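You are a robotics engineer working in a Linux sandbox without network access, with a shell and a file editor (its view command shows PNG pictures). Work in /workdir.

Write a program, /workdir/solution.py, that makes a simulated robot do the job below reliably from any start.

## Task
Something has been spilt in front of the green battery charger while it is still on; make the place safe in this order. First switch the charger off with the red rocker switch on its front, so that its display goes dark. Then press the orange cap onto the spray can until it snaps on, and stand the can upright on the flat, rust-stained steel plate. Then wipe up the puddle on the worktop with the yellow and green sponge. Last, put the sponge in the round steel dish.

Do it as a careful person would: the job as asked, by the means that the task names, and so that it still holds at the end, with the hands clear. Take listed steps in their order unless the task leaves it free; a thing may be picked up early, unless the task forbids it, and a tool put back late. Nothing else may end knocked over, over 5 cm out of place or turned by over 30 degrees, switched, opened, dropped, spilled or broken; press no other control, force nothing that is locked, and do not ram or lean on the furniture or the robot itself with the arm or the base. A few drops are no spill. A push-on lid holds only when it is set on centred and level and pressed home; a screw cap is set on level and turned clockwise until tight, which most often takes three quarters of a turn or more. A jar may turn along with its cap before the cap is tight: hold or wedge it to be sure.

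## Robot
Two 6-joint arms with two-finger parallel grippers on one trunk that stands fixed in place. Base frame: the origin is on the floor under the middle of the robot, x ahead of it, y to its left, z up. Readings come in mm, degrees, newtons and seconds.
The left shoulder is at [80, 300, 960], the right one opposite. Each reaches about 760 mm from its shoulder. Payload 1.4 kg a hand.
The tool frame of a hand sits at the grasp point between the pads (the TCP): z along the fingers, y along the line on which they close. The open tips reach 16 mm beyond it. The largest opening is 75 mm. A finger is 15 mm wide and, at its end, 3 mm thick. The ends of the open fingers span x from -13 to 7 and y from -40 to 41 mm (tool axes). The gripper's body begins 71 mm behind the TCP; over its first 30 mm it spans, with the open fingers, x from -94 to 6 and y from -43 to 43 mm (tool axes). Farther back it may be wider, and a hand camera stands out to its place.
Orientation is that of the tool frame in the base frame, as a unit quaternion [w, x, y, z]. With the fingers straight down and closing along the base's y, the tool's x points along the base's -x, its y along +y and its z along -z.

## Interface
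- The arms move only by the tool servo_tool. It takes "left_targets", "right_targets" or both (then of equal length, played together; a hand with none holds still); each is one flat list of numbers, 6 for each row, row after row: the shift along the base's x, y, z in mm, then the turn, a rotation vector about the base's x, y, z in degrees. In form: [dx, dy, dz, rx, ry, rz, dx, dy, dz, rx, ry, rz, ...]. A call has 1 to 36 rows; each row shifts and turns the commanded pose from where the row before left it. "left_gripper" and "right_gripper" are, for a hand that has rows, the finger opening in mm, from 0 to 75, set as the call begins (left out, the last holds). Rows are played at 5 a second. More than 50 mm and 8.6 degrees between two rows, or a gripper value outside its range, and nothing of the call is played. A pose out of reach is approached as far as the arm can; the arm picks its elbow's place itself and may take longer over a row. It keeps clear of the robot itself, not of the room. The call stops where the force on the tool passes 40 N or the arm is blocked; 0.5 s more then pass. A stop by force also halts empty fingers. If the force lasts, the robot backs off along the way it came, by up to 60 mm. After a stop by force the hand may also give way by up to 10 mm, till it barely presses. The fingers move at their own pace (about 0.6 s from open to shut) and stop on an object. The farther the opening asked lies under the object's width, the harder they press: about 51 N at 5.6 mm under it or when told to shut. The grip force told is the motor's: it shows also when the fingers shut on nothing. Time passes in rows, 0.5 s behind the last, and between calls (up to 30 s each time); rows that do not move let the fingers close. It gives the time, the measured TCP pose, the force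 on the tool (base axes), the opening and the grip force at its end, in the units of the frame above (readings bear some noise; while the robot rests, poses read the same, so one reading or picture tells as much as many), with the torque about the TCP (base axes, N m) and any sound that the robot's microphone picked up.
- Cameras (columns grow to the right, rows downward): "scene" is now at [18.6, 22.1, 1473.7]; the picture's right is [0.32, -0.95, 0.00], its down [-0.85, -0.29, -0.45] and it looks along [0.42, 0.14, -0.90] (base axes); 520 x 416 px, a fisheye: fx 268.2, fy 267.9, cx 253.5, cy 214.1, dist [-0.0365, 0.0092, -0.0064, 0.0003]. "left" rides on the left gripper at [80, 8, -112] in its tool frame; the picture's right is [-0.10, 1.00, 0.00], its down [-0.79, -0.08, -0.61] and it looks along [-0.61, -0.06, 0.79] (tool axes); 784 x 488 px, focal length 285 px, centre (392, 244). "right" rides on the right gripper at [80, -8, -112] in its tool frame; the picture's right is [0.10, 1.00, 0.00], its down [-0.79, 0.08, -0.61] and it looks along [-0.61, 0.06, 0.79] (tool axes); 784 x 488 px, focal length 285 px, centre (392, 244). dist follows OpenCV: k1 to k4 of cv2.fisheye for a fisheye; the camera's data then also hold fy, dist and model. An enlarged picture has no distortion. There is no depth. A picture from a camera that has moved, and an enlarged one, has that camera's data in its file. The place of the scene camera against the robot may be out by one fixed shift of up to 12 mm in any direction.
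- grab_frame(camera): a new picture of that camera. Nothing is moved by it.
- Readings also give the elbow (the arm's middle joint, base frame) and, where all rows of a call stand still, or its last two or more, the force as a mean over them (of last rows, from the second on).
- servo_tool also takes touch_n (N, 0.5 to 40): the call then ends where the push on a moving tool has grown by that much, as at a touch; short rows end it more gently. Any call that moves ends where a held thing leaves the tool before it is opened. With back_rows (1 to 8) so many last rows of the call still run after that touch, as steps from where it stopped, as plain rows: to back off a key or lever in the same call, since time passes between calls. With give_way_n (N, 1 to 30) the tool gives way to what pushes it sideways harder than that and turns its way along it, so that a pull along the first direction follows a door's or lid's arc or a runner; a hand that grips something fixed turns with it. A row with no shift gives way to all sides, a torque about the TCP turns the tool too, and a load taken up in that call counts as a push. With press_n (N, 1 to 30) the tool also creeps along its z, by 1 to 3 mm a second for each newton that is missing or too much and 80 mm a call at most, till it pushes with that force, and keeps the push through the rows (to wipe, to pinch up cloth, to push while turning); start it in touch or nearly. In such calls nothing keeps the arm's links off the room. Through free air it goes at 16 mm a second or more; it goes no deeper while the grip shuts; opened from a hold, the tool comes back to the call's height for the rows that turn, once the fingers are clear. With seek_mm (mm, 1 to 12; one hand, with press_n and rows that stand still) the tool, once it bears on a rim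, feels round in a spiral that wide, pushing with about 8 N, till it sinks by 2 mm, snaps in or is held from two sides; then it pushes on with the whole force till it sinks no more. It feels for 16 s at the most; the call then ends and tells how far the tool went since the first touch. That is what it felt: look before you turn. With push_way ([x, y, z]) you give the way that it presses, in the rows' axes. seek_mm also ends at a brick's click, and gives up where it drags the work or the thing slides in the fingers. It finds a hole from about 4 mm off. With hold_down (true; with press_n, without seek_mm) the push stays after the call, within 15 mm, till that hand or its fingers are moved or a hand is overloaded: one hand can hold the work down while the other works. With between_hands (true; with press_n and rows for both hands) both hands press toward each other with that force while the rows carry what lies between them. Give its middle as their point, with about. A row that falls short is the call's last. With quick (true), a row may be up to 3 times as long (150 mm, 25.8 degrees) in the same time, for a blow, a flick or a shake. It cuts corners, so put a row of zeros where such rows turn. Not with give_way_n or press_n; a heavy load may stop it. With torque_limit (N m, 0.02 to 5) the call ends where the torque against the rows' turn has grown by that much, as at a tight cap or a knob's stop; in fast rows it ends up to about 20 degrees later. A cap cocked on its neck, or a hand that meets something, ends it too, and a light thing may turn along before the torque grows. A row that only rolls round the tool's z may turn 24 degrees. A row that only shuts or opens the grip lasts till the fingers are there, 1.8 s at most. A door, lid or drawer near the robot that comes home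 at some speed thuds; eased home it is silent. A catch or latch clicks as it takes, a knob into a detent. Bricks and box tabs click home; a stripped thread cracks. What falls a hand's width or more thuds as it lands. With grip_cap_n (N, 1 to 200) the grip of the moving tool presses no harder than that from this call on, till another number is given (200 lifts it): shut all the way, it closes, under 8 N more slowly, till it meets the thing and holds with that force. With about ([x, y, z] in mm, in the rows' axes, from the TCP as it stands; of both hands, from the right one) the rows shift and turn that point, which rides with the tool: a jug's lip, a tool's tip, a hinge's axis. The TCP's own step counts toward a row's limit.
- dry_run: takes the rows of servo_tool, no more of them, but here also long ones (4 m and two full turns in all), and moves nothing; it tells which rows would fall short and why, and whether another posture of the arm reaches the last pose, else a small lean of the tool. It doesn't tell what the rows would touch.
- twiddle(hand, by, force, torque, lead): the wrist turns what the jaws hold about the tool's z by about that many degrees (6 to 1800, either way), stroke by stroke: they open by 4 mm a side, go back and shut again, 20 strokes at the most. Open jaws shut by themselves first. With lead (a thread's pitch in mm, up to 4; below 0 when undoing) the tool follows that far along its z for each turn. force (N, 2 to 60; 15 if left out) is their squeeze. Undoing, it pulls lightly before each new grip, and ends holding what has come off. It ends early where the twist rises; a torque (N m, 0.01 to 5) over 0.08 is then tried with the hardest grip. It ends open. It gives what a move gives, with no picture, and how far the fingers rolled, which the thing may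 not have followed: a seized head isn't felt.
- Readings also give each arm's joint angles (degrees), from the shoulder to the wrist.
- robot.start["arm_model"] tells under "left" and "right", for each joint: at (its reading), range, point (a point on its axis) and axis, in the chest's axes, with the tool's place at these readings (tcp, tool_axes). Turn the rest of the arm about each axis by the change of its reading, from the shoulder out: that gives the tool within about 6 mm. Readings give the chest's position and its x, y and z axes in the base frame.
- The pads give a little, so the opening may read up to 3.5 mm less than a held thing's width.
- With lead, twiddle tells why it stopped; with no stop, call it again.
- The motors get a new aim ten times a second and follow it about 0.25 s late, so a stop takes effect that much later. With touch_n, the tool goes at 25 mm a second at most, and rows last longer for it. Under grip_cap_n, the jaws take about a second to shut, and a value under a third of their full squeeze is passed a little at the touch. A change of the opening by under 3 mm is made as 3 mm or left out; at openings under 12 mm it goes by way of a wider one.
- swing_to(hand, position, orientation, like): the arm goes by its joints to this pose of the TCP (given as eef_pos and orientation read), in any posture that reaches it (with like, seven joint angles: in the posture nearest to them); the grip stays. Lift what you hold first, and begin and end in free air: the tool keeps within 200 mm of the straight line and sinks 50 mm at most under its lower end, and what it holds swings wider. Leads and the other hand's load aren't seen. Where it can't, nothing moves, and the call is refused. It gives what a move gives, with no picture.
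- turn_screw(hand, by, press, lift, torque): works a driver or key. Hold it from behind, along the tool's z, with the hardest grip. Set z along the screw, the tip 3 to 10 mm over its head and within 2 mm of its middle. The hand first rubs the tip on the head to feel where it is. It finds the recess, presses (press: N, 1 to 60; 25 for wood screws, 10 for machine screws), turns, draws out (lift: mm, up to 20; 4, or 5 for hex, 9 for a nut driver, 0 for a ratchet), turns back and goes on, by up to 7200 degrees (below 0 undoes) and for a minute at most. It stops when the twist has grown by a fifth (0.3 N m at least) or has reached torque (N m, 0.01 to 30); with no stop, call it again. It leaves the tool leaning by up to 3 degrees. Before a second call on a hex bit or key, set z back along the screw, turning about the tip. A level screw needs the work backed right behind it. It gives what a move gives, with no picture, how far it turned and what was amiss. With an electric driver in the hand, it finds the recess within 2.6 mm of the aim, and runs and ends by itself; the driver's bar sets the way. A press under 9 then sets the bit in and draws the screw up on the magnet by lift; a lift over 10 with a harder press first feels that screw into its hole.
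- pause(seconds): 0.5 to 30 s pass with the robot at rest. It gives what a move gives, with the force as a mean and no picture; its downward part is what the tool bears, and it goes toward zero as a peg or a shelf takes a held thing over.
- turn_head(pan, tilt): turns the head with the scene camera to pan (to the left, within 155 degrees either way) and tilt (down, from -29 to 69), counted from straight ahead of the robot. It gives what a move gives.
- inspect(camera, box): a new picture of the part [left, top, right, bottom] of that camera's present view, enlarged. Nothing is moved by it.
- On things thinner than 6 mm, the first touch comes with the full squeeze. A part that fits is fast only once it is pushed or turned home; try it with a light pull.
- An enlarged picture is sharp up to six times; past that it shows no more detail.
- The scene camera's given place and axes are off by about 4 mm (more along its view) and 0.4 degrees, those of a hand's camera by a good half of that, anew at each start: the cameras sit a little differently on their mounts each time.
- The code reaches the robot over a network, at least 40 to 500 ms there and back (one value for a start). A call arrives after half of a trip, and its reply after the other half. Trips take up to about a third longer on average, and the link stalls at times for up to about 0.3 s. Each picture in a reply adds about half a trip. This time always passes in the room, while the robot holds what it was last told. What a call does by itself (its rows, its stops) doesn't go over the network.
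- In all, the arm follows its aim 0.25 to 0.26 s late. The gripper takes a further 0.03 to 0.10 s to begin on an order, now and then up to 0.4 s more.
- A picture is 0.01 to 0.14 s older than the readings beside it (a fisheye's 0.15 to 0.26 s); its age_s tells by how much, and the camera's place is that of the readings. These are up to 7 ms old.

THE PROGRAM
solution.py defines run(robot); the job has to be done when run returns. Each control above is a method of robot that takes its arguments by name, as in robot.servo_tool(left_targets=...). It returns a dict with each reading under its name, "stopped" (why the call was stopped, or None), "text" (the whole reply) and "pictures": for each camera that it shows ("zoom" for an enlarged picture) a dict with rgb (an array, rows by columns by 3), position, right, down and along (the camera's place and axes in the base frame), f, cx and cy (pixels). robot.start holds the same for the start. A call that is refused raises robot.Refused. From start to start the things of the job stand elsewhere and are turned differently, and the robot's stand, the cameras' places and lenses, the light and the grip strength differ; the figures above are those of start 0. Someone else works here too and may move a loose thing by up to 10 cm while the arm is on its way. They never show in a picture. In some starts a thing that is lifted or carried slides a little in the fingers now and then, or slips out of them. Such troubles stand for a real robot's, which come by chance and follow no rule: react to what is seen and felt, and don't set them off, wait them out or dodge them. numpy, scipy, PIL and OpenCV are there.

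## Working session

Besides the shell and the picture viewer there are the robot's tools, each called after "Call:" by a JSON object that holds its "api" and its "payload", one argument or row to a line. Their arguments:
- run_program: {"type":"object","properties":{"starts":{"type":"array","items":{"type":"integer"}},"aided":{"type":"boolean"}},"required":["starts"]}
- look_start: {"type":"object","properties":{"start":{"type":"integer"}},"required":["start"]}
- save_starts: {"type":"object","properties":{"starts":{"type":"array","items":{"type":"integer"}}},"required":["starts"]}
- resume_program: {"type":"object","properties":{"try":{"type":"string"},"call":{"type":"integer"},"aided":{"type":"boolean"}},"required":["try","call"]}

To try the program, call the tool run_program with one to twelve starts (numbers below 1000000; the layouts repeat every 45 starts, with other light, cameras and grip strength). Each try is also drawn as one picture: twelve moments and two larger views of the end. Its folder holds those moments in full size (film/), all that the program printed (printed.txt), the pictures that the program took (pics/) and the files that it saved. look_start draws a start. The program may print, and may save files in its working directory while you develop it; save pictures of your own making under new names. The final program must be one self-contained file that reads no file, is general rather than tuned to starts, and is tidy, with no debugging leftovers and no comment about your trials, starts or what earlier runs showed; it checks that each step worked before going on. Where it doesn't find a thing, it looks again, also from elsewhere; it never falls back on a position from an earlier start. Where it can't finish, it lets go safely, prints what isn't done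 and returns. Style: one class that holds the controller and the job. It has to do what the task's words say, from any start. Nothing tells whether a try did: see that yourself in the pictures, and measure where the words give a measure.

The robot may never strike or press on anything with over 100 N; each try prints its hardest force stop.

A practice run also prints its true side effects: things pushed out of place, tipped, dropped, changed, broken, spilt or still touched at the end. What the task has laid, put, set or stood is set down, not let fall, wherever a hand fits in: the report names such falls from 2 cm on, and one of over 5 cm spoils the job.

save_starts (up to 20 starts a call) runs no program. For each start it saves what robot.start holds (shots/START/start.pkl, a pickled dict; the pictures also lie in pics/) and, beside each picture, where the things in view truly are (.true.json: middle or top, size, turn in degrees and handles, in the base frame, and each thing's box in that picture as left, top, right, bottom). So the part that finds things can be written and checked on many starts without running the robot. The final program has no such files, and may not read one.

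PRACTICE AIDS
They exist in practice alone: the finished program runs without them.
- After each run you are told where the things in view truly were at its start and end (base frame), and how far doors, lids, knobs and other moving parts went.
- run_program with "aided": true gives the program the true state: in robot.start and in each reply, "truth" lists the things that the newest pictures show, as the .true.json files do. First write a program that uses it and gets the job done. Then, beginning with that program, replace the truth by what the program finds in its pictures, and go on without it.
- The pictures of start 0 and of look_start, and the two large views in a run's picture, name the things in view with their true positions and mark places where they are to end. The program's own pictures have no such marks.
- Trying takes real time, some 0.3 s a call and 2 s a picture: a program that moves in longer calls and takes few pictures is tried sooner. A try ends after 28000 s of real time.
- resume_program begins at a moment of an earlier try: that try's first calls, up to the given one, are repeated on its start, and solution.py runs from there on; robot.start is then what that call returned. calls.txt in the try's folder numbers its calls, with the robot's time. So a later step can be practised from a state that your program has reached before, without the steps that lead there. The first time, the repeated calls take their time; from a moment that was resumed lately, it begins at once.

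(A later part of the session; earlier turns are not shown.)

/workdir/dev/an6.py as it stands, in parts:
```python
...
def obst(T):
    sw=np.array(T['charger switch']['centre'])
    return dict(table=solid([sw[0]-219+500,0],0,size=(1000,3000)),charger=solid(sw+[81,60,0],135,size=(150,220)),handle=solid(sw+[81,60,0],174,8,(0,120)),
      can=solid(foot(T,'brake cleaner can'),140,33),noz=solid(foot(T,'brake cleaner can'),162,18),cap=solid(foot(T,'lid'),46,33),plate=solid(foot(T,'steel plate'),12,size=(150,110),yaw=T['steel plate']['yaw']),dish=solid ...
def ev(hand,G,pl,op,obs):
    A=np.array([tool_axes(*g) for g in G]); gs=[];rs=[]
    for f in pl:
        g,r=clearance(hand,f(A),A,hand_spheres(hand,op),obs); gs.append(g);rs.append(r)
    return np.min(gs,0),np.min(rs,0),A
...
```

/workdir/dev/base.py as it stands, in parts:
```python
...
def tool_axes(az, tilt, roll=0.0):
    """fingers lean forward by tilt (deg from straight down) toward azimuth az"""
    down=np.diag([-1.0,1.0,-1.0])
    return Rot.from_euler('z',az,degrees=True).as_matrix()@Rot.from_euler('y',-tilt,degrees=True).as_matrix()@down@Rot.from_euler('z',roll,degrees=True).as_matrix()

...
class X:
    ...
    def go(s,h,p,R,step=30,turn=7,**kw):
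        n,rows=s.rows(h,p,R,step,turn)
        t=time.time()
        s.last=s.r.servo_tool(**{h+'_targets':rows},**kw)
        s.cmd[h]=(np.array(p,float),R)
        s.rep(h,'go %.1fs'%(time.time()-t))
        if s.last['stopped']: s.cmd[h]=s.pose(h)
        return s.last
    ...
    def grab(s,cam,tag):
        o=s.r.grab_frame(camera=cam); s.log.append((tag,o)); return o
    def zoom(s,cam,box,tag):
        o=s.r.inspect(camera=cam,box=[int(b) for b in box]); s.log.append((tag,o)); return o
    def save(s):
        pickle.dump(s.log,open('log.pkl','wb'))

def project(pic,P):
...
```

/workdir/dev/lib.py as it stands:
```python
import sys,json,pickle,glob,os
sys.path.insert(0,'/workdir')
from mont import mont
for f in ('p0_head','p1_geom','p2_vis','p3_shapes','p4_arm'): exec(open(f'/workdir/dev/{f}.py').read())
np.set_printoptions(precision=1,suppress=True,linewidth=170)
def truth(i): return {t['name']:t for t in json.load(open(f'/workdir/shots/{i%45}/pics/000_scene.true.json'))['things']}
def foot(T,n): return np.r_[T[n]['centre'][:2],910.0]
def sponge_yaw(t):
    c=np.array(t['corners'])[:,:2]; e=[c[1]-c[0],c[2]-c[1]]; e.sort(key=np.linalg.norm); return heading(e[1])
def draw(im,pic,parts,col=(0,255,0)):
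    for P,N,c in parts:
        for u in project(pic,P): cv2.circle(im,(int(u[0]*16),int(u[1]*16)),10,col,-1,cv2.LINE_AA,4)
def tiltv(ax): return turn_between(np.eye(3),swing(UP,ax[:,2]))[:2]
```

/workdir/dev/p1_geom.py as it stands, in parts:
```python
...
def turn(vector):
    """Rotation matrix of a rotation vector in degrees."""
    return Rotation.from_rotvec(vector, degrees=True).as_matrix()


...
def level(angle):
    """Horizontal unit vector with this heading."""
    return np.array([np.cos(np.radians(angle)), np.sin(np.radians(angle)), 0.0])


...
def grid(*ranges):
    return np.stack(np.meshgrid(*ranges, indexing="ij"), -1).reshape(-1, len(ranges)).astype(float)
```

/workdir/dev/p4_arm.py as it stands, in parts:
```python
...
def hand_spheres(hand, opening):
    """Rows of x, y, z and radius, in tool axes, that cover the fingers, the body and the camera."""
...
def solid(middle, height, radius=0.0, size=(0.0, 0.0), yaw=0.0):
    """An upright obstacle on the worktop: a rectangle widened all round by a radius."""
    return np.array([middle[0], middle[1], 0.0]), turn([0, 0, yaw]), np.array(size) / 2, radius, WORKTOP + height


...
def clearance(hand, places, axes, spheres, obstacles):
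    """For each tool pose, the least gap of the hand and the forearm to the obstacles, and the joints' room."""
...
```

```bash
cd /workdir; sed -i 's/g,r=clearance(hand,f(A),A/g,r=clearance(hand,f(A)+0*A[:,0],A/' dev/an6.py; time python3 dev/an6.py
```

```text
 0 SW [ 40 65 -20] gap 27 room 29 (noroll 19 20) CAP [10 64] gap 25,18 room 90,117 SP [78 52] gap 41,11 room 52,46
 1 SW [20 60 40] gap 24 room 39 (noroll 18 12) CAP [ 5 68] gap 25,18 room 99,124 SP [48 58] gap 50,12 room 60,73
 2 SW [10 60 80] gap 17 room 28 (noroll -2 4) CAP [-20 64] gap 25,14 room 143,34 SP [-4 58] gap 42,12 room 133,86
 3 SW [15 65 40] gap 26 room 25 (noroll 5 3) CAP [-20 62] gap 33,16 room 141,33 SP [78 52] gap 27,11 room -25,25
 4 SW [ 40 65 -20] gap 27 room 29 (noroll 21 31) CAP [10 66] gap 25,18 room 88,141 SP [89 44] gap 43,10 room -3,-3
 5 SW [ 40 65 -20] gap 20 room 29 (noroll 13 12) CAP [50 54] gap 25,14 room 29,74 SP [-33 58] gap 139,12 room 69,64
 6 SW [ 35 65 -20] gap 16 room 21 (noroll 16 10) CAP [30 68] gap 12,8 room 38,153 SP [82 42] gap -3,10 room -22,70
 7 SW [20 55 40] gap 31 room 39 (noroll 19 24) CAP [-10 66] gap 26,18 room 118,135 SP [84 32] gap 20,9 room 19,68
 8 SW [20 60 60] gap 27 room 40 (noroll 11 11) CAP [-20 64] gap 25,14 room 136,79 SP [-4 58] gap 43,12 room 131,129
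 9 SW [15 60 60] gap 21 room 31 (noroll 6 13) CAP [-10 66] gap 27,18 room 126,90 SP [60 52] gap 34,11 room 55,57
10 SW [ 35 50 -20] gap 33 room 36 (noroll 21 23) CAP [50 54] gap 23,14 room 41,103 SP [-55 52] gap 50,11 room 42,144
11 SW [ 15 50 -40] gap 25 room 27 (noroll 18 21) CAP [ 5 44] gap 25,15 room 80,57 SP [67 44] gap -8,10 room -11,46
12 SW [ 40 60 -20] gap 29 room 34 (noroll 19 32) CAP [55 54] gap 27,14 room 42,99 SP [83 52] gap 44,11 room 47,44
13 SW [ 40 65 -20] gap 27 room 29 (noroll 17 20) CAP [ 0 68] gap 25,18 room 111,125 SP [69 52] gap 50,11 room 60,53
14 SW [ 40 70 -20] gap 13 room 18 (noroll 6 13) CAP [40 54] gap 23,16 room 32,62 SP [-12 58] gap 88,12 room 119,86
15 SW [15 65 40] gap 26 room 25 (noroll 12 8) CAP [-25 56] gap 25,16 room 116,31 SP [63 54] gap 26,9 room 45,11
16 SW [ 0 60 0] gap 14 room 18 (noroll 14 18) CAP [10 48] gap 26,15 room 49,33 SP [62 56] gap 28,4 room 38,13
17 SW [15 55 80] gap 31 room 60 (noroll 15 20) CAP [-30 56] gap 31,16 room 121,32 SP [87 56] gap 13,4 room 6,59
18 SW [25 60 80] gap 24 room 43 (noroll 11 15) CAP [10 56] gap 26,16 room 84,73 SP [76 46] gap -13,10 room -13,90
19 SW [20 60 40] gap 17 room 17 (noroll 6 13) CAP [25 56] gap 25,16 room 66,59 SP [61 52] gap 39,11 room 66,71
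20 SW [ 40 65 -20] gap 18 room 29 (noroll 11 11) CAP [45 54] gap 26,15 room 48,68 SP [13 58] gap 49,12 room 138,73
21 SW [15 70 40] gap 16 room 41 (noroll -2 4) CAP [-5 68] gap 25,18 room 130,75 SP [61 54] gap 71,10 room 70,11
22 SW [30 55 60] gap 32 room 35 (noroll 21 23) CAP [-40 48] gap 28,15 room 121,31 SP [-61 58] gap 53,-1 room -7,160
23 SW [ 40 65 -20] gap 27 room 29 (noroll 19 20) CAP [50 54] gap 19,14 room 29,98 SP [-82 44] gap 24,10 room 5,15
24 SW [ 40 65 -20] gap 26 room 29 (noroll 14 20) CAP [25 62] gap 25,17 room 63,107 SP [62 52] gap 32,11 room 68,49
25 SW [ 45 60 -20] gap 33 room 36 (noroll 21 23) CAP [-40 44] gap 29,15 room 124,29 SP [28 58] gap 47,12 room 103,118
26 SW [ 45 60 -20] gap 35 room 36 (noroll 21 23) CAP [-35 44] gap 27,15 room 133,37 SP [-19 52] gap 46,11 room 105,94
27 SW [15 65 40] gap 23 room 25 (noroll 1 3) CAP [-20 62] gap 32,16 room 141,30 SP [-33 58] gap 39,-1 room 3,54
28 SW [30 60 60] gap 29 room 32 (noroll 15 20) CAP [-20 64] gap 25,14 room 136,79 SP [-7 50] gap 21,11 room 45,82
29 SW [30 65 60] gap 20 room 26 (noroll 11 11) CAP [20 52] gap 25,16 room 86,31 SP [15 58] gap 68,12 room 125,73
30 SW [25 60 60] gap 28 room 26 (noroll 11 11) CAP [-10 68] gap 27,18 room 122,103 SP [-1 58] gap 55,12 room 136,73
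31 SW [ 40 65 -20] gap 27 room 29 (noroll 20 26) CAP [50 54] gap 26,14 room 29,99 SP [-8 58] gap 53,12 room 121,110
32 SW [ 40 65 -20] gap 26 room 29 (noroll 14 20) CAP [50 56] gap 11,9 room 31,104 SP [-2 52] gap 82,11 room 86,72
33 SW [25 55 60] gap 32 room 50 (noroll 21 23) CAP [-35 46] gap 26,15 room 131,29 SP [-77 34] gap 9,9 room 26,17
34 SW [25 60 60] gap 28 room 26 (noroll 17 12) CAP [-10 68] gap 25,18 room 122,113 SP [ 4 58] gap 79,12 room 133,80
35 SW [15 60 80] gap 24 room 33 (noroll 3 9) CAP [-20 64] gap 37,14 room 139,28 SP [90 44] gap -8,10 room -10,76
36 SW [ 45 60 -20] gap 36 room 36 (noroll 21 23) CAP [-40 44] gap 25,15 room 124,36 SP [-31 58] gap 72,12 room 70,118
37 SW [20 60 60] gap 28 room 40 (noroll 16 20) CAP [-25 50] gap 26,16 room 136,30 SP [-8 56] gap 82,11 room 115,74
38 SW [20 60 60] gap 28 room 40 (noroll 11 11) CAP [-15 64] gap 26,18 room 136,82 SP [-18 58] gap 120,12 room 93,88
39 SW [25 60 80] gap 24 room 43 (noroll 11 15) CAP [ 5 58] gap 25,17 room 90,84 SP [69 50] gap 26,11 room 22,84
40 SW [15 65 40] gap 26 room 40 (noroll 6 8) CAP [-20 62] gap 37,16 room 139,28 SP [-50 58] gap 115,12 room 50,25
41 SW [15 65 40] gap 13 room 25 (noroll -2 4) CAP [30 56] gap 26,16 room 60,33 SP [86 56] gap 27,4 room -16,40
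42 SW [ 40 70 -40] gap 17 room 18 (noroll 10 8) CAP [15 66] gap 26,18 room 83,98 SP [63 54] gap 30,9 room 58,12
43 SW [ 30 65 -40] gap 20 room 30 (noroll 14 31) CAP [ 0 46] gap 29,15 room 72,31 SP [-74 56] gap 51,4 room 29,16
44 SW [ 35 70 -40] gap 19 room 33 (noroll 14 31) CAP [10 68] gap 25,18 room 93,124 SP [-55 58] gap 44,12 room 57,27
real	0m9.261s
user	0m9.268s
sys	0m0.179s
```

```bash
cd /workdir; sed -n '1,9p' dev/an6.py > dev/an7.py; cat >> dev/an7.py <<'E'
    return np.min(gs,0),np.min(rs,0),A
def plan(sp,y,O):
    G=grid([0,180],[-14,-7,0,7,14],np.arange(-30,60,6),[-15,-10,-5,0,5,10,15],[-18,0,18])
    A=turn(np.outer(y+G[:,0]+G[:,1],UP))@turn(np.outer(G[:,3],[1,0,0]))@turn(np.outer(-G[:,2],[0,1,0]))@np.diag([-1.,1,-1])
    P=sp+[0,0,25]+G[:,4:]*level(y)
    S=hand_spheres('right',75)
    low=np.min((S[:,:3]@A.swapaxes(1,2))[...,2]-S[:,3],1); P[:,2]=910+np.maximum(6-low,22)
    g,r=clearance('right',P,A,S,[O['dish']]); g2,r2=clearance('right',P+[0,0,45],A,S,[O['dish']])
    sc=np.minimum(np.minimum(g,np.minimum(r,r2+8)),25)-0.35*abs(G[:,3])-0.25*abs(G[:,1])-0.1*abs(G[:,4])-1.0*(P[:,2]-936).clip(0)
    k=np.argmax(sc); return f'{G[k]} z{P[k,2]-910:.0f} gap {g[k]:.0f} room {r[k]:.0f},{r2[k]:.0f} sc {sc[k]:.0f}'
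for i in (3,4,6,7,11,15,16,17,18,22,23,27,33,35,39,41,43):
    T=truth(i);O=obst(T); print(i,plan(foot(T,'sponge'),sponge_yaw(T['sponge']),O))
O['dish']=solid([0,0],1)
for x in (600,630,660,700):
    for y in (90,70,50): print(x,y,plan(np.array([x,-300,910.]),y,O))
E
python3 dev/an7.py
```

```text
3 [  0. -14. -30.   5.   0.] z23 gap 28 room 48,27 sc 20
4 [  0. -14.  48.   0.   0.] z22 gap 43 room 39,18 sc 22
6 [180. -14. -12.  10.   0.] z27 gap 25 room 33,17 sc 16
7 [  0.   0. -24.  -5.   0.] z23 gap 60 room 38,18 sc 23
11 [  0.   0. -18.  15.   0.] z30 gap 22 room 33,14 sc 12
15 [180.  -7.  54.   0.   0.] z22 gap 25 room 60,41 sc 23
16 [  0.   0. -30.   5.   0.] z23 gap 26 room 37,19 sc 23
17 [180.   0.  -6.  10.   0.] z27 gap 27 room 41,19 sc 20
18 [  0. -14. -12.  10.   0.] z27 gap 25 room 23,15 sc 15
22 [  0.  14. -30.  -5.   0.] z23 gap 53 room 29,20 sc 20
23 [  0.   7. -24.  -5.   0.] z23 gap 26 room 43,22 sc 22
27 [180.  14.  54.   5.  18.] z22 gap 50 room 33,17 sc 18
33 [180.   0.   6.   5. -18.] z24 gap 24 room 39,18 sc 20
35 [180.  -7. -12.  10.   0.] z27 gap 25 room 34,18 sc 18
39 [  0.  -7. -30.   0.   0.] z22 gap 26 room 42,23 sc 23
41 [  0. -14.  48.  -5.   0.] z23 gap 43 room 38,19 sc 20
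43 [180.   7.  54.   0.   0.] z22 gap 50 room 43,21 sc 23
600 90 [  0. -14.  54. -15.   0.] z28 gap 523 room 35,17 sc 14
600 70 [  0. -14.  48.   0.   0.] z22 gap 515 room 37,18 sc 22
600 50 [ 0.  0. 48.  0.  0.] z22 gap 506 room 52,33 sc 25
630 90 [  0. -14.  54. -15.  18.] z28 gap 526 room 15,-3 sc -8
630 70 [  0. -14.  54.  -5.   0.] z22 gap 516 room 40,22 sc 20
630 50 [ 0.  0. 54.  0.  0.] z22 gap 515 room 41,24 sc 25
660 90 [  0. -14.  54. -15.  18.] z28 gap 537 room -12,-29 sc -34
660 70 [  0. -14.  54. -15.   0.] z28 gap 511 room 40,23 sc 14
660 50 [  0. -14.  54.   0.   0.] z22 gap 506 room 45,28 sc 22
700 90 [  0. -14.  54. -15.  18.] z28 gap 547 room -49,-64 sc -69
700 70 [  0. -14.  54. -15. -18.] z28 gap 533 room 5,-11 sc -16
700 50 [  0. -14.  54. -10. -18.] z25 gap 509 room 36,20 sc 16
```

```bash
cd /workdir; cat > dev/e3.py <<'E'
def run(robot):
    x=X(robot)
    for h,sd in(('left',1),('right',-1)):
        x.go(h,[260,300*sd,1000],tool_axes(0,10))
        x.go(h,[240,520*sd,1110],tool_axes(50*sd,55))
    x.last=robot.turn_head(pan=0,tilt=45)
    o=x.grab('scene','scene'); pic=o['pictures']['scene']
    for y in(340,0,-340):
        uv=project(pic,np.array([[620+a,y+b,950] for a,b in((-210,0),(210,0),(0,-270),(0,270))]))
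        c=(uv.min(0)+uv.max(0))/2; r=(uv.max(0)-uv.min(0)).max()/2
        x.zoom('scene',[*(c-r),*(c+r)],'tile')
    x.save()
E
cat dev/base.py dev/e3.py > solution.py
```

```text
(no output)
```

Call:
{"api": "run_program", "payload": {
  "starts": [5,9,10,17,22,27,28,33,35,39],
  "aided": true
}}

```text
start 5: the program ran to its end; ended at 14 s after 9 calls; force stops 0; side effects: sponge was laid on the spill, not wiped over it; picture: runs/008_start5/film.png
truly, at the start (base frame, mm): charger switch middle [669.0, 180.0, 979.0], turned to 12.0 degrees (shut -12.0, open 12.0); brake cleaner can middle [544.0, 231.0, 991.0], turned 176.0 degrees; steel plate middle [560.0, 356.0, 916.0], turned -11.0 degrees; sponge middle [505.0, -207.0, 926.0]; steel parts dish middle [665.0, -378.0, 931.0], turned 82.0 degrees; eighth drawer middle [660.0, -505.0, 757.0], slid to 0.0 (shut 0.0, open 420.0); lid middle [550.0, 140.0, 933.0], turned -90.0 degrees; 13 mm wrench middle [816.0, -160.0, 914.0], turned 10.0 degrees; air hose middle [841.0, -325.0, 916.0]
truly, at the end (base frame, mm): charger switch middle [669.0, 180.0, 979.0], turned to 12.0 degrees (shut -12.0, open 12.0); brake cleaner can middle [544.0, 231.0, 991.0], turned 176.0 degrees; steel plate middle [560.0, 356.0, 916.0], turned -11.0 degrees; sponge middle [505.0, -207.0, 926.0]; steel parts dish middle [665.0, -378.0, 931.0], turned 82.0 degrees; socket case lid middle [621.0, 634.0, 920.0], turned to -0.0 degrees (shut 180.0, open 0.0)
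truly, parts that move: charger switch turns from -12 (shut) to 12 (open) degrees: 12 at the start, 12 to 12 on the way, 12 at the end; eighth drawer slides from 0 (shut) to 420 (open) mm: 0 at the start, 0 to 0 on the way, 0 at the end; socket case lid turns from 180 (shut) to 0 (open) degrees: -0 at the start, -0 to -0 on the way, -0 at the end

start 9: the program ran to its end; ended at 11 s after 9 calls; force stops 0; side effects: sponge was laid on the spill, not wiped over it; picture: runs/008_start9/film.png
truly, at the start (base frame, mm): charger switch middle [669.0, 130.0, 979.0], turned to 12.0 degrees (shut -12.0, open 12.0); brake cleaner can middle [587.0, 190.0, 991.0], turned -106.0 degrees; steel plate middle [547.0, 318.0, 916.0], turned -173.0 degrees; sponge middle [566.0, -275.0, 926.0]; steel parts dish middle [634.0, -440.0, 931.0], turned -7.0 degrees; lid middle [550.0, 90.0, 933.0], turned -90.0 degrees; socket case lid middle [621.0, 584.0, 920.0], turned to -0.0 degrees (shut 180.0, open 0.0); sixth drawer middle [660.0, 530.0, 757.0], slid to 0.0 (shut 0.0, open 420.0); battery charger middle [750.0, 190.0, 997.0], turned -90.0 degrees; eighth drawer middle [660.0, -555.0, 757.0], slid to 0.0 (shut 0.0, open 420.0); black charger lead middle [780.0, 186.0, 915.0]; red charger lead middle [767.0, 137.0, 921.0]; seventh drawer middle [660.0, -1.0, 757.0], slid to 0.0 (shut 0.0, open 420.0); 13 mm wrench middle [816.0, -210.0, 914.0], turned 10.0 degrees; air chuck middle [775.0, -542.0, 919.0], turned -180.0 degrees
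truly, at the end (base frame, mm): charger switch middle [669.0, 130.0, 979.0], turned to 12.0 degrees (shut -12.0, open 12.0); brake cleaner can middle [587.0, 190.0, 991.0], turned -106.0 degrees; steel plate middle [547.0, 318.0, 916.0], turned -173.0 degrees; sponge middle [566.0, -275.0, 926.0]; steel parts dish middle [634.0, -440.0, 931.0], turned -7.0 degrees; socket case lid middle [621.0, 584.0, 920.0], turned to -0.0 degrees (shut 180.0, open 0.0)
truly, parts that move: charger switch turns from -12 (shut) to 12 (open) degrees: 12 at the start, 12 to 12 on the way, 12 at the end; socket case lid turns from 180 (shut) to 0 (open) degrees: -0 at the start, -0 to -0 on the way, -0 at the end; sixth drawer slides from 0 (shut) to 420 (open) mm: 0 at the start, 0 to 0 on the way, 0 at the end; eighth drawer slides from 0 (shut) to 420 (open) mm: 0 at the start, 0 to 0 on the way, 0 at the end; seventh drawer slides from 0 (shut) to 420 (open) mm: 0 at the start, 0 to 0 on the way, 0 at the end

start 10: the program ran to its end; ended at 10 s after 9 calls; force stops 0; side effects: sponge was laid on the spill, not wiped over it; picture: runs/008_start10/film.png
truly, at the start (base frame, mm): charger switch middle [619.0, 180.0, 979.0], turned to 12.0 degrees (shut -12.0, open 12.0); brake cleaner can middle [457.0, 236.0, 991.0], turned 26.0 degrees; steel plate middle [520.0, 365.0, 916.0], turned 0.0 degrees; sponge middle [540.0, -207.0, 926.0]; steel parts dish middle [547.0, -361.0, 931.0], turned 8.0 degrees; lid middle [500.0, 140.0, 933.0], turned -90.0 degrees; eighth drawer middle [610.0, -505.0, 757.0], slid to 0.0 (shut 0.0, open 420.0); battery charger middle [700.0, 240.0, 997.0], turned -90.0 degrees; seventh drawer middle [610.0,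 49.0, 757.0], slid to 0.0 (shut 0.0, open 420.0); socket case lid middle [571.0, 634.0, 920.0], turned to -0.0 degrees (shut 180.0, open 0.0); red charger lead middle [717.0, 187.0, 921.0]; black charger lead middle [730.0, 236.0, 915.0]; sixth drawer middle [610.0, 580.0, 757.0], slid to 0.0 (shut 0.0, open 420.0)
truly, at the end (base frame, mm): charger switch middle [619.0, 180.0, 979.0], turned to 12.0 degrees (shut -12.0, open 12.0); brake cleaner can middle [457.0, 236.0, 991.0], turned 26.0 degrees; steel plate middle [520.0, 365.0, 916.0], turned 0.0 degrees; sponge middle [540.0, -207.0, 926.0]; steel parts dish middle [547.0, -361.0, 931.0], turned 8.0 degrees; socket case lid middle [571.0, 634.0, 920.0], turned to -0.0 degrees (shut 180.0, open 0.0)
truly, parts that move: charger switch turns from -12 (shut) to 12 (open) degrees: 12 at the start, 12 to 12 on the way, 12 at the end; eighth drawer slides from 0 (shut) to 420 (open) mm: 0 at the start, 0 to 0 on the way, 0 at the end; seventh drawer slides from 0 (shut) to 420 (open) mm: 0 at the start, 0 to 0 on the way, 0 at the end; socket case lid turns from 180 (shut) to 0 (open) degrees: -0 at the start, -0 to -0 on the way, -0 at the end; sixth drawer slides from 0 (shut) to 420 (open) mm: 0 at the start, 0 to 0 on the way, 0 at the end

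start 17: the program ran to its end; ended at 11 s after 9 calls; force stops 0; side effects: sponge was laid on the spill, not wiped over it; picture: runs/008_start17/film.png
truly, at the start (base frame, mm): charger switch middle [669.0, 230.0, 979.0], turned to 12.0 degrees (shut -12.0, open 12.0); brake cleaner can middle [619.0, 291.0, 991.0], turned -113.0 degrees; steel plate middle [570.0, 415.0, 916.0], turned 0.0 degrees; sponge middle [533.0, -204.0, 926.0]; steel parts dish middle [667.0, -273.0, 931.0], turned -88.0 degrees; lid middle [550.0, 190.0, 933.0], turned -90.0 degrees; eighth drawer middle [660.0, -455.0, 757.0], slid to 0.0 (shut 0.0, open 420.0); seventh drawer middle [660.0, 99.0, 757.0], slid to 0.0 (shut 0.0, open 420.0); battery charger middle [750.0, 290.0, 997.0], turned -90.0 degrees; red charger lead middle [767.0, 237.0, 921.0]; black charger lead middle [780.0, 286.0, 915.0]; air chuck middle [775.0, -442.0, 919.0], turned -180.0 degrees; black charger clamp middle [755.0, 83.0, 919.0], turned 180.0 degrees; red charger clamp middle [785.0, 102.0, 937.0], turned -167.0 degrees; sixth drawer middle [660.0, 630.0, 757.0], slid to 0.0 (shut 0.0, open 420.0); socket case lid middle [621.0, 684.0, 920.0], turned to -0.0 degrees (shut 180.0, open 0.0)
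truly, at the end (base frame, mm): charger switch middle [669.0, 230.0, 979.0], turned to 12.0 degrees (shut -12.0, open 12.0); brake cleaner can middle [619.0, 291.0, 991.0], turned -113.0 degrees; steel plate middle [570.0, 415.0, 916.0], turned 0.0 degrees; sponge middle [533.0, -204.0, 926.0]; steel parts dish middle [667.0, -273.0, 931.0], turned -88.0 degrees
truly, parts that move: charger switch turns from -12 (shut) to 12 (open) degrees: 12 at the start, 12 to 12 on the way, 12 at the end; eighth drawer slides from 0 (shut) to 420 (open) mm: 0 at the start, 0 to 0 on the way, 0 at the end; seventh drawer slides from 0 (shut) to 420 (open) mm: 0 at the start, 0 to 0 on the way, 0 at the end; sixth drawer slides from 0 (shut) to 420 (open) mm: 0 at the start, 0 to 0 on the way, 0 at the end; socket case lid turns from 180 (shut) to 0 (open) degrees: -0 at the start, -0 to -0 on the way, -0 at the end

start 22: the program ran to its end; ended at 11 s after 9 calls; force stops 0; side effects: sponge was laid on the spill, not wiped over it; picture: runs/008_start22/film.png
truly, at the start (base frame, mm): charger switch middle [619.0, 180.0, 979.0], turned to 12.0 degrees (shut -12.0, open 12.0); brake cleaner can middle [571.0, 238.0, 991.0], turned 166.0 degrees; steel plate middle [516.0, 375.0, 916.0], turned 2.0 degrees; sponge middle [582.0, -204.0, 926.0]; steel parts dish middle [527.0, -360.0, 931.0], turned 176.0 degrees; lid middle [500.0, 140.0, 933.0], turned -90.0 degrees; eighth drawer middle [610.0, -505.0, 757.0], slid to 0.0 (shut 0.0, open 420.0); battery charger middle [700.0, 240.0, 997.0], turned -90.0 degrees; seventh drawer middle [610.0, 49.0, 757.0], slid to 0.0 (shut 0.0, open 420.0); red charger lead middle [717.0, 187.0, 921.0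]; socket case lid middle [571.0, 634.0, 920.0], turned to -0.0 degrees (shut 180.0, open 0.0); black charger lead middle [730.0, 236.0, 915.0]; sixth drawer middle [610.0, 580.0, 757.0], slid to 0.0 (shut 0.0, open 420.0)
truly, at the end (base frame, mm): charger switch middle [619.0, 180.0, 979.0], turned to 12.0 degrees (shut -12.0, open 12.0); brake cleaner can middle [571.0, 238.0, 991.0], turned 166.0 degrees; steel plate middle [516.0, 375.0, 916.0], turned 2.0 degrees; sponge middle [582.0, -204.0, 926.0]; steel parts dish middle [527.0, -360.0, 931.0], turned 176.0 degrees; socket case lid middle [571.0, 634.0, 920.0], turned to -0.0 degrees (shut 180.0, open 0.0)
truly, parts that move: charger switch turns from -12 (shut) to 12 (open) degrees: 12 at the start, 12 to 12 on the way, 12 at the end; eighth drawer slides from 0 (shut) to 420 (open) mm: 0 at the start, 0 to 0 on the way, 0 at the end; seventh drawer slides from 0 (shut) to 420 (open) mm: 0 at the start, 0 to 0 on the way, 0 at the end; socket case lid turns from 180 (shut) to 0 (open) degrees: -0 at the start, -0 to -0 on the way, -0 at the end; sixth drawer slides from 0 (shut) to 420 (open) mm: 0 at the start, 0 to 0 on the way, 0 at the end

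start 27: the program ran to its end; ended at 13 s after 9 calls; force stops 0; side effects: sponge was laid on the spill, not wiped over it; picture: runs/008_start27/film.png
truly, at the start (base frame, mm): charger switch middle [719.0, 180.0, 979.0], turned to 12.0 degrees (shut -12.0, open 12.0); brake cleaner can middle [652.0, 247.0, 991.0], turned -121.0 degrees; steel plate middle [620.0, 365.0, 916.0], turned 0.0 degrees; sponge middle [695.0, -236.0, 926.0]; steel parts dish middle [675.0, -390.0, 931.0], turned -100.0 degrees; lid middle [600.0, 140.0, 933.0], turned -90.0 degrees; eighth drawer middle [710.0, -505.0, 757.0], slid to 0.0 (shut 0.0, open 420.0); battery charger middle [800.0, 240.0, 997.0], turned -90.0 degrees; seventh drawer middle [710.0, 49.0, 757.0], slid to 0.0 (shut 0.0, open 420.0); socket case lid middle [671.0, 634.0, 920.0], turned to -0.0 degrees (shut 180.0, open 0.0); red charger lead middle [817.0, 187.0, 921.0]; sixth drawer middle [710.0, 580.0, 757.0], slid to 0.0 (shut 0.0, open 420.0)
truly, at the end (base frame, mm): charger switch middle [719.0, 180.0, 979.0], turned to 12.0 degrees (shut -12.0, open 12.0); brake cleaner can middle [652.0, 247.0, 991.0], turned -121.0 degrees; steel plate middle [620.0, 365.0, 916.0], turned 0.0 degrees; sponge middle [695.0, -236.0, 926.0]; steel parts dish middle [675.0, -390.0, 931.0], turned -100.0 degrees
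truly, parts that move: charger switch turns from -12 (shut) to 12 (open) degrees: 12 at the start, 12 to 12 on the way, 12 at the end; eighth drawer slides from 0 (shut) to 420 (open) mm: 0 at the start, 0 to 0 on the way, 0 at the end; seventh drawer slides from 0 (shut) to 420 (open) mm: 0 at the start, 0 to 0 on the way, 0 at the end; socket case lid turns from 180 (shut) to 0 (open) degrees: -0 at the start, -0 to -0 on the way, -0 at the end; sixth drawer slides from 0 (shut) to 420 (open) mm: 0 at the start, 0 to 0 on the way, 0 at the end

start 28: the program ran to its end; ended at 11 s after 9 calls; force stops 0; side effects: sponge was laid on the spill, not wiped over it; picture: runs/008_start28/film.png
truly, at the start (base frame, mm): charger switch middle [669.0, 230.0, 979.0], turned to 12.0 degrees (shut -12.0, open 12.0); brake cleaner can middle [602.0, 285.0, 991.0], turned -82.0 degrees; steel plate middle [526.0, 415.0, 916.0], turned -9.0 degrees; sponge middle [636.0, -168.0, 926.0]; steel parts dish middle [613.0, -311.0, 931.0], turned -86.0 degrees; lid middle [550.0, 190.0, 933.0], turned -90.0 degrees; eighth drawer middle [660.0, -455.0, 757.0], slid to 0.0 (shut 0.0, open 420.0); seventh drawer middle [660.0, 99.0, 757.0], slid to 0.0 (shut 0.0, open 420.0); battery charger middle [750.0, 290.0, 997.0], turned -90.0 degrees; red charger lead middle [767.0, 237.0, 921.0]; black charger lead middle [780.0, 286.0, 915.0]; air chuck middle [775.0, -442.0, 919.0], turned -180.0 degrees; black charger clamp middle [755.0, 83.0, 919.0], turned 180.0 degrees; red charger clamp middle [785.0, 102.0, 937.0], turned -167.0 degrees; sixth drawer middle [660.0, 630.0, 757.0], slid to 0.0 (shut 0.0, open 420.0); socket case lid middle [621.0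, 684.0, 920.0], turned to -0.0 degrees (shut 180.0, open 0.0)
truly, at the end (base frame, mm): charger switch middle [669.0, 230.0, 979.0], turned to 12.0 degrees (shut -12.0, open 12.0); brake cleaner can middle [602.0, 285.0, 991.0], turned -82.0 degrees; steel plate middle [526.0, 415.0, 916.0], turned -9.0 degrees; sponge middle [636.0, -168.0, 926.0]; steel parts dish middle [613.0, -311.0, 931.0], turned -86.0 degrees
truly, parts that move: charger switch turns from -12 (shut) to 12 (open) degrees: 12 at the start, 12 to 12 on the way, 12 at the end; eighth drawer slides from 0 (shut) to 420 (open) mm: 0 at the start, 0 to 0 on the way, 0 at the end; seventh drawer slides from 0 (shut) to 420 (open) mm: 0 at the start, 0 to 0 on the way, 0 at the end; sixth drawer slides from 0 (shut) to 420 (open) mm: 0 at the start, 0 to 0 on the way, 0 at the end; socket case lid turns from 180 (shut) to 0 (open) degrees: -0 at the start, -0 to -0 on the way, -0 at the end

start 33: the program ran to its end; ended at 11 s after 9 calls; force stops 0; side effects: sponge was laid on the spill, not wiped over it; picture: runs/008_start33/film.png
truly, at the start (base frame, mm): charger switch middle [619.0, 180.0, 979.0], turned to 12.0 degrees (shut -12.0, open 12.0); brake cleaner can middle [562.0, 241.0, 991.0], turned 15.0 degrees; steel plate middle [520.0, 365.0, 916.0], turned 0.0 degrees; sponge middle [485.0, -329.0, 926.0]; steel parts dish middle [610.0, -280.0, 931.0], turned -90.0 degrees; lid middle [500.0, 140.0, 933.0], turned -90.0 degrees; eighth drawer middle [610.0, -505.0, 757.0], slid to 0.0 (shut 0.0, open 420.0); battery charger middle [700.0, 240.0, 997.0], turned -90.0 degrees; seventh drawer middle [610.0, 49.0, 757.0], slid to 0.0 (shut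 0.0, open 420.0); red charger lead middle [717.0, 187.0, 921.0]; socket case lid middle [571.0, 634.0, 920.0], turned to -0.0 degrees (shut 180.0, open 0.0); black charger lead middle [730.0, 236.0, 915.0]; sixth drawer middle [610.0, 580.0, 757.0], slid to 0.0 (shut 0.0, open 420.0)
truly, at the end (base frame, mm): charger switch middle [619.0, 180.0, 979.0], turned to 12.0 degrees (shut -12.0, open 12.0); brake cleaner can middle [562.0, 241.0, 991.0], turned 15.0 degrees; steel plate middle [520.0, 365.0, 916.0], turned 0.0 degrees; sponge middle [485.0, -329.0, 926.0]; steel parts dish middle [610.0, -280.0, 931.0], turned -90.0 degrees; socket case lid middle [571.0, 634.0, 920.0], turned to -0.0 degrees (shut 180.0, open 0.0)
truly, parts that move: charger switch turns from -12 (shut) to 12 (open) degrees: 12 at the start, 12 to 12 on the way, 12 at the end; eighth drawer slides from 0 (shut) to 420 (open) mm: 0 at the start, 0 to 0 on the way, 0 at the end; seventh drawer slides from 0 (shut) to 420 (open) mm: 0 at the start, 0 to 0 on the way, 0 at the end; socket case lid turns from 180 (shut) to 0 (open) degrees: -0 at the start, -0 to -0 on the way, -0 at the end; sixth drawer slides from 0 (shut) to 420 (open) mm: 0 at the start, 0 to 0 on the way, 0 at the end

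start 35: the program ran to its end; ended at 10 s after 9 calls; force stops 0; side effects: sponge was laid on the spill, not wiped over it; picture: runs/008_start35/film.png
truly, at the start (base frame, mm): charger switch middle [719.0, 230.0, 979.0], turned to 12.0 degrees (shut -12.0, open 12.0); brake cleaner can middle [667.0, 284.0, 991.0], turned -125.0 degrees; steel plate middle [620.0, 415.0, 916.0], turned 0.0 degrees; sponge middle [544.0, -125.0, 926.0]; steel parts dish middle [590.0, -281.0, 931.0], turned 162.0 degrees; lid middle [600.0, 190.0, 933.0], turned -90.0 degrees; eighth drawer middle [710.0, -455.0, 757.0], slid to 0.0 (shut 0.0, open 420.0); seventh drawer middle [710.0, 99.0, 757.0], slid to 0.0 (shut 0.0, open 420.0); battery charger middle [800.0, 290.0, 997.0], turned -90.0 degrees; red charger lead middle [817.0, 237.0, 921.0]; black charger lead middle [830.0, 286.0, 915.0]
truly, at the end (base frame, mm): charger switch middle [719.0, 230.0, 979.0], turned to 12.0 degrees (shut -12.0, open 12.0); brake cleaner can middle [667.0, 284.0, 991.0], turned -125.0 degrees; steel plate middle [620.0, 415.0, 916.0], turned 0.0 degrees; sponge middle [544.0, -125.0, 926.0]; steel parts dish middle [590.0, -281.0, 931.0], turned 162.0 degrees
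truly, parts that move: charger switch turns from -12 (shut) to 12 (open) degrees: 12 at the start, 12 to 12 on the way, 12 at the end; eighth drawer slides from 0 (shut) to 420 (open) mm: 0 at the start, 0 to 0 on the way, 0 at the end; seventh drawer slides from 0 (shut) to 420 (open) mm: 0 at the start, 0 to 0 on the way, 0 at the end

start 39: the program ran to its end; ended at 10 s after 9 calls; force stops 0; side effects: sponge was laid on the spill, not wiped over it; picture: runs/008_start39/film.png
truly, at the start (base frame, mm): charger switch middle [619.0, 130.0, 979.0], turned to 12.0 degrees (shut -12.0, open 12.0); brake cleaner can middle [545.0, 177.0, 991.0], turned -177.0 degrees; steel plate middle [520.0, 315.0, 916.0], turned 0.0 degrees; sponge middle [473.0, -359.0, 926.0]; steel parts dish middle [610.0, -330.0, 931.0], turned -90.0 degrees; lid middle [500.0, 90.0, 933.0], turned -90.0 degrees; socket case lid middle [571.0, 584.0, 920.0], turned to -0.0 degrees (shut 180.0, open 0.0); sixth drawer middle [610.0, 530.0, 757.0], slid to 0.0 (shut 0.0, open 420.0); eighth drawer middle [610.0, -555.0, 757.0], slid to 0.0 (shut 0.0, open 420.0); battery charger middle [700.0, 190.0, 997.0], turned -90.0 degrees; black charger lead middle [730.0, 186.0, 915.0]; red charger lead middle [717.0, 137.0, 921.0]; seventh drawer middle [610.0, -1.0, 757.0], slid to 0.0 (shut 0.0, open 420.0)
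truly, at the end (base frame, mm): charger switch middle [619.0, 130.0, 979.0], turned to 12.0 degrees (shut -12.0, open 12.0); brake cleaner can middle [545.0, 177.0, 991.0], turned -177.0 degrees; steel plate middle [520.0, 315.0, 916.0], turned 0.0 degrees; sponge middle [473.0, -359.0, 926.0]; steel parts dish middle [610.0, -330.0, 931.0], turned -90.0 degrees; socket case lid middle [571.0, 584.0, 920.0], turned to -0.0 degrees (shut 180.0, open 0.0)
truly, parts that move: charger switch turns from -12 (shut) to 12 (open) degrees: 12 at the start, 12 to 12 on the way, 12 at the end; socket case lid turns from 180 (shut) to 0 (open) degrees: -0 at the start, -0 to -0 on the way, -0 at the end; sixth drawer slides from 0 (shut) to 420 (open) mm: 0 at the start, 0 to 0 on the way, 0 at the end; eighth drawer slides from 0 (shut) to 420 (open) mm: 0 at the start, 0 to 0 on the way, 0 at the end; seventh drawer slides from 0 (shut) to 420 (open) mm: 0 at the start, 0 to 0 on the way, 0 at the end
```

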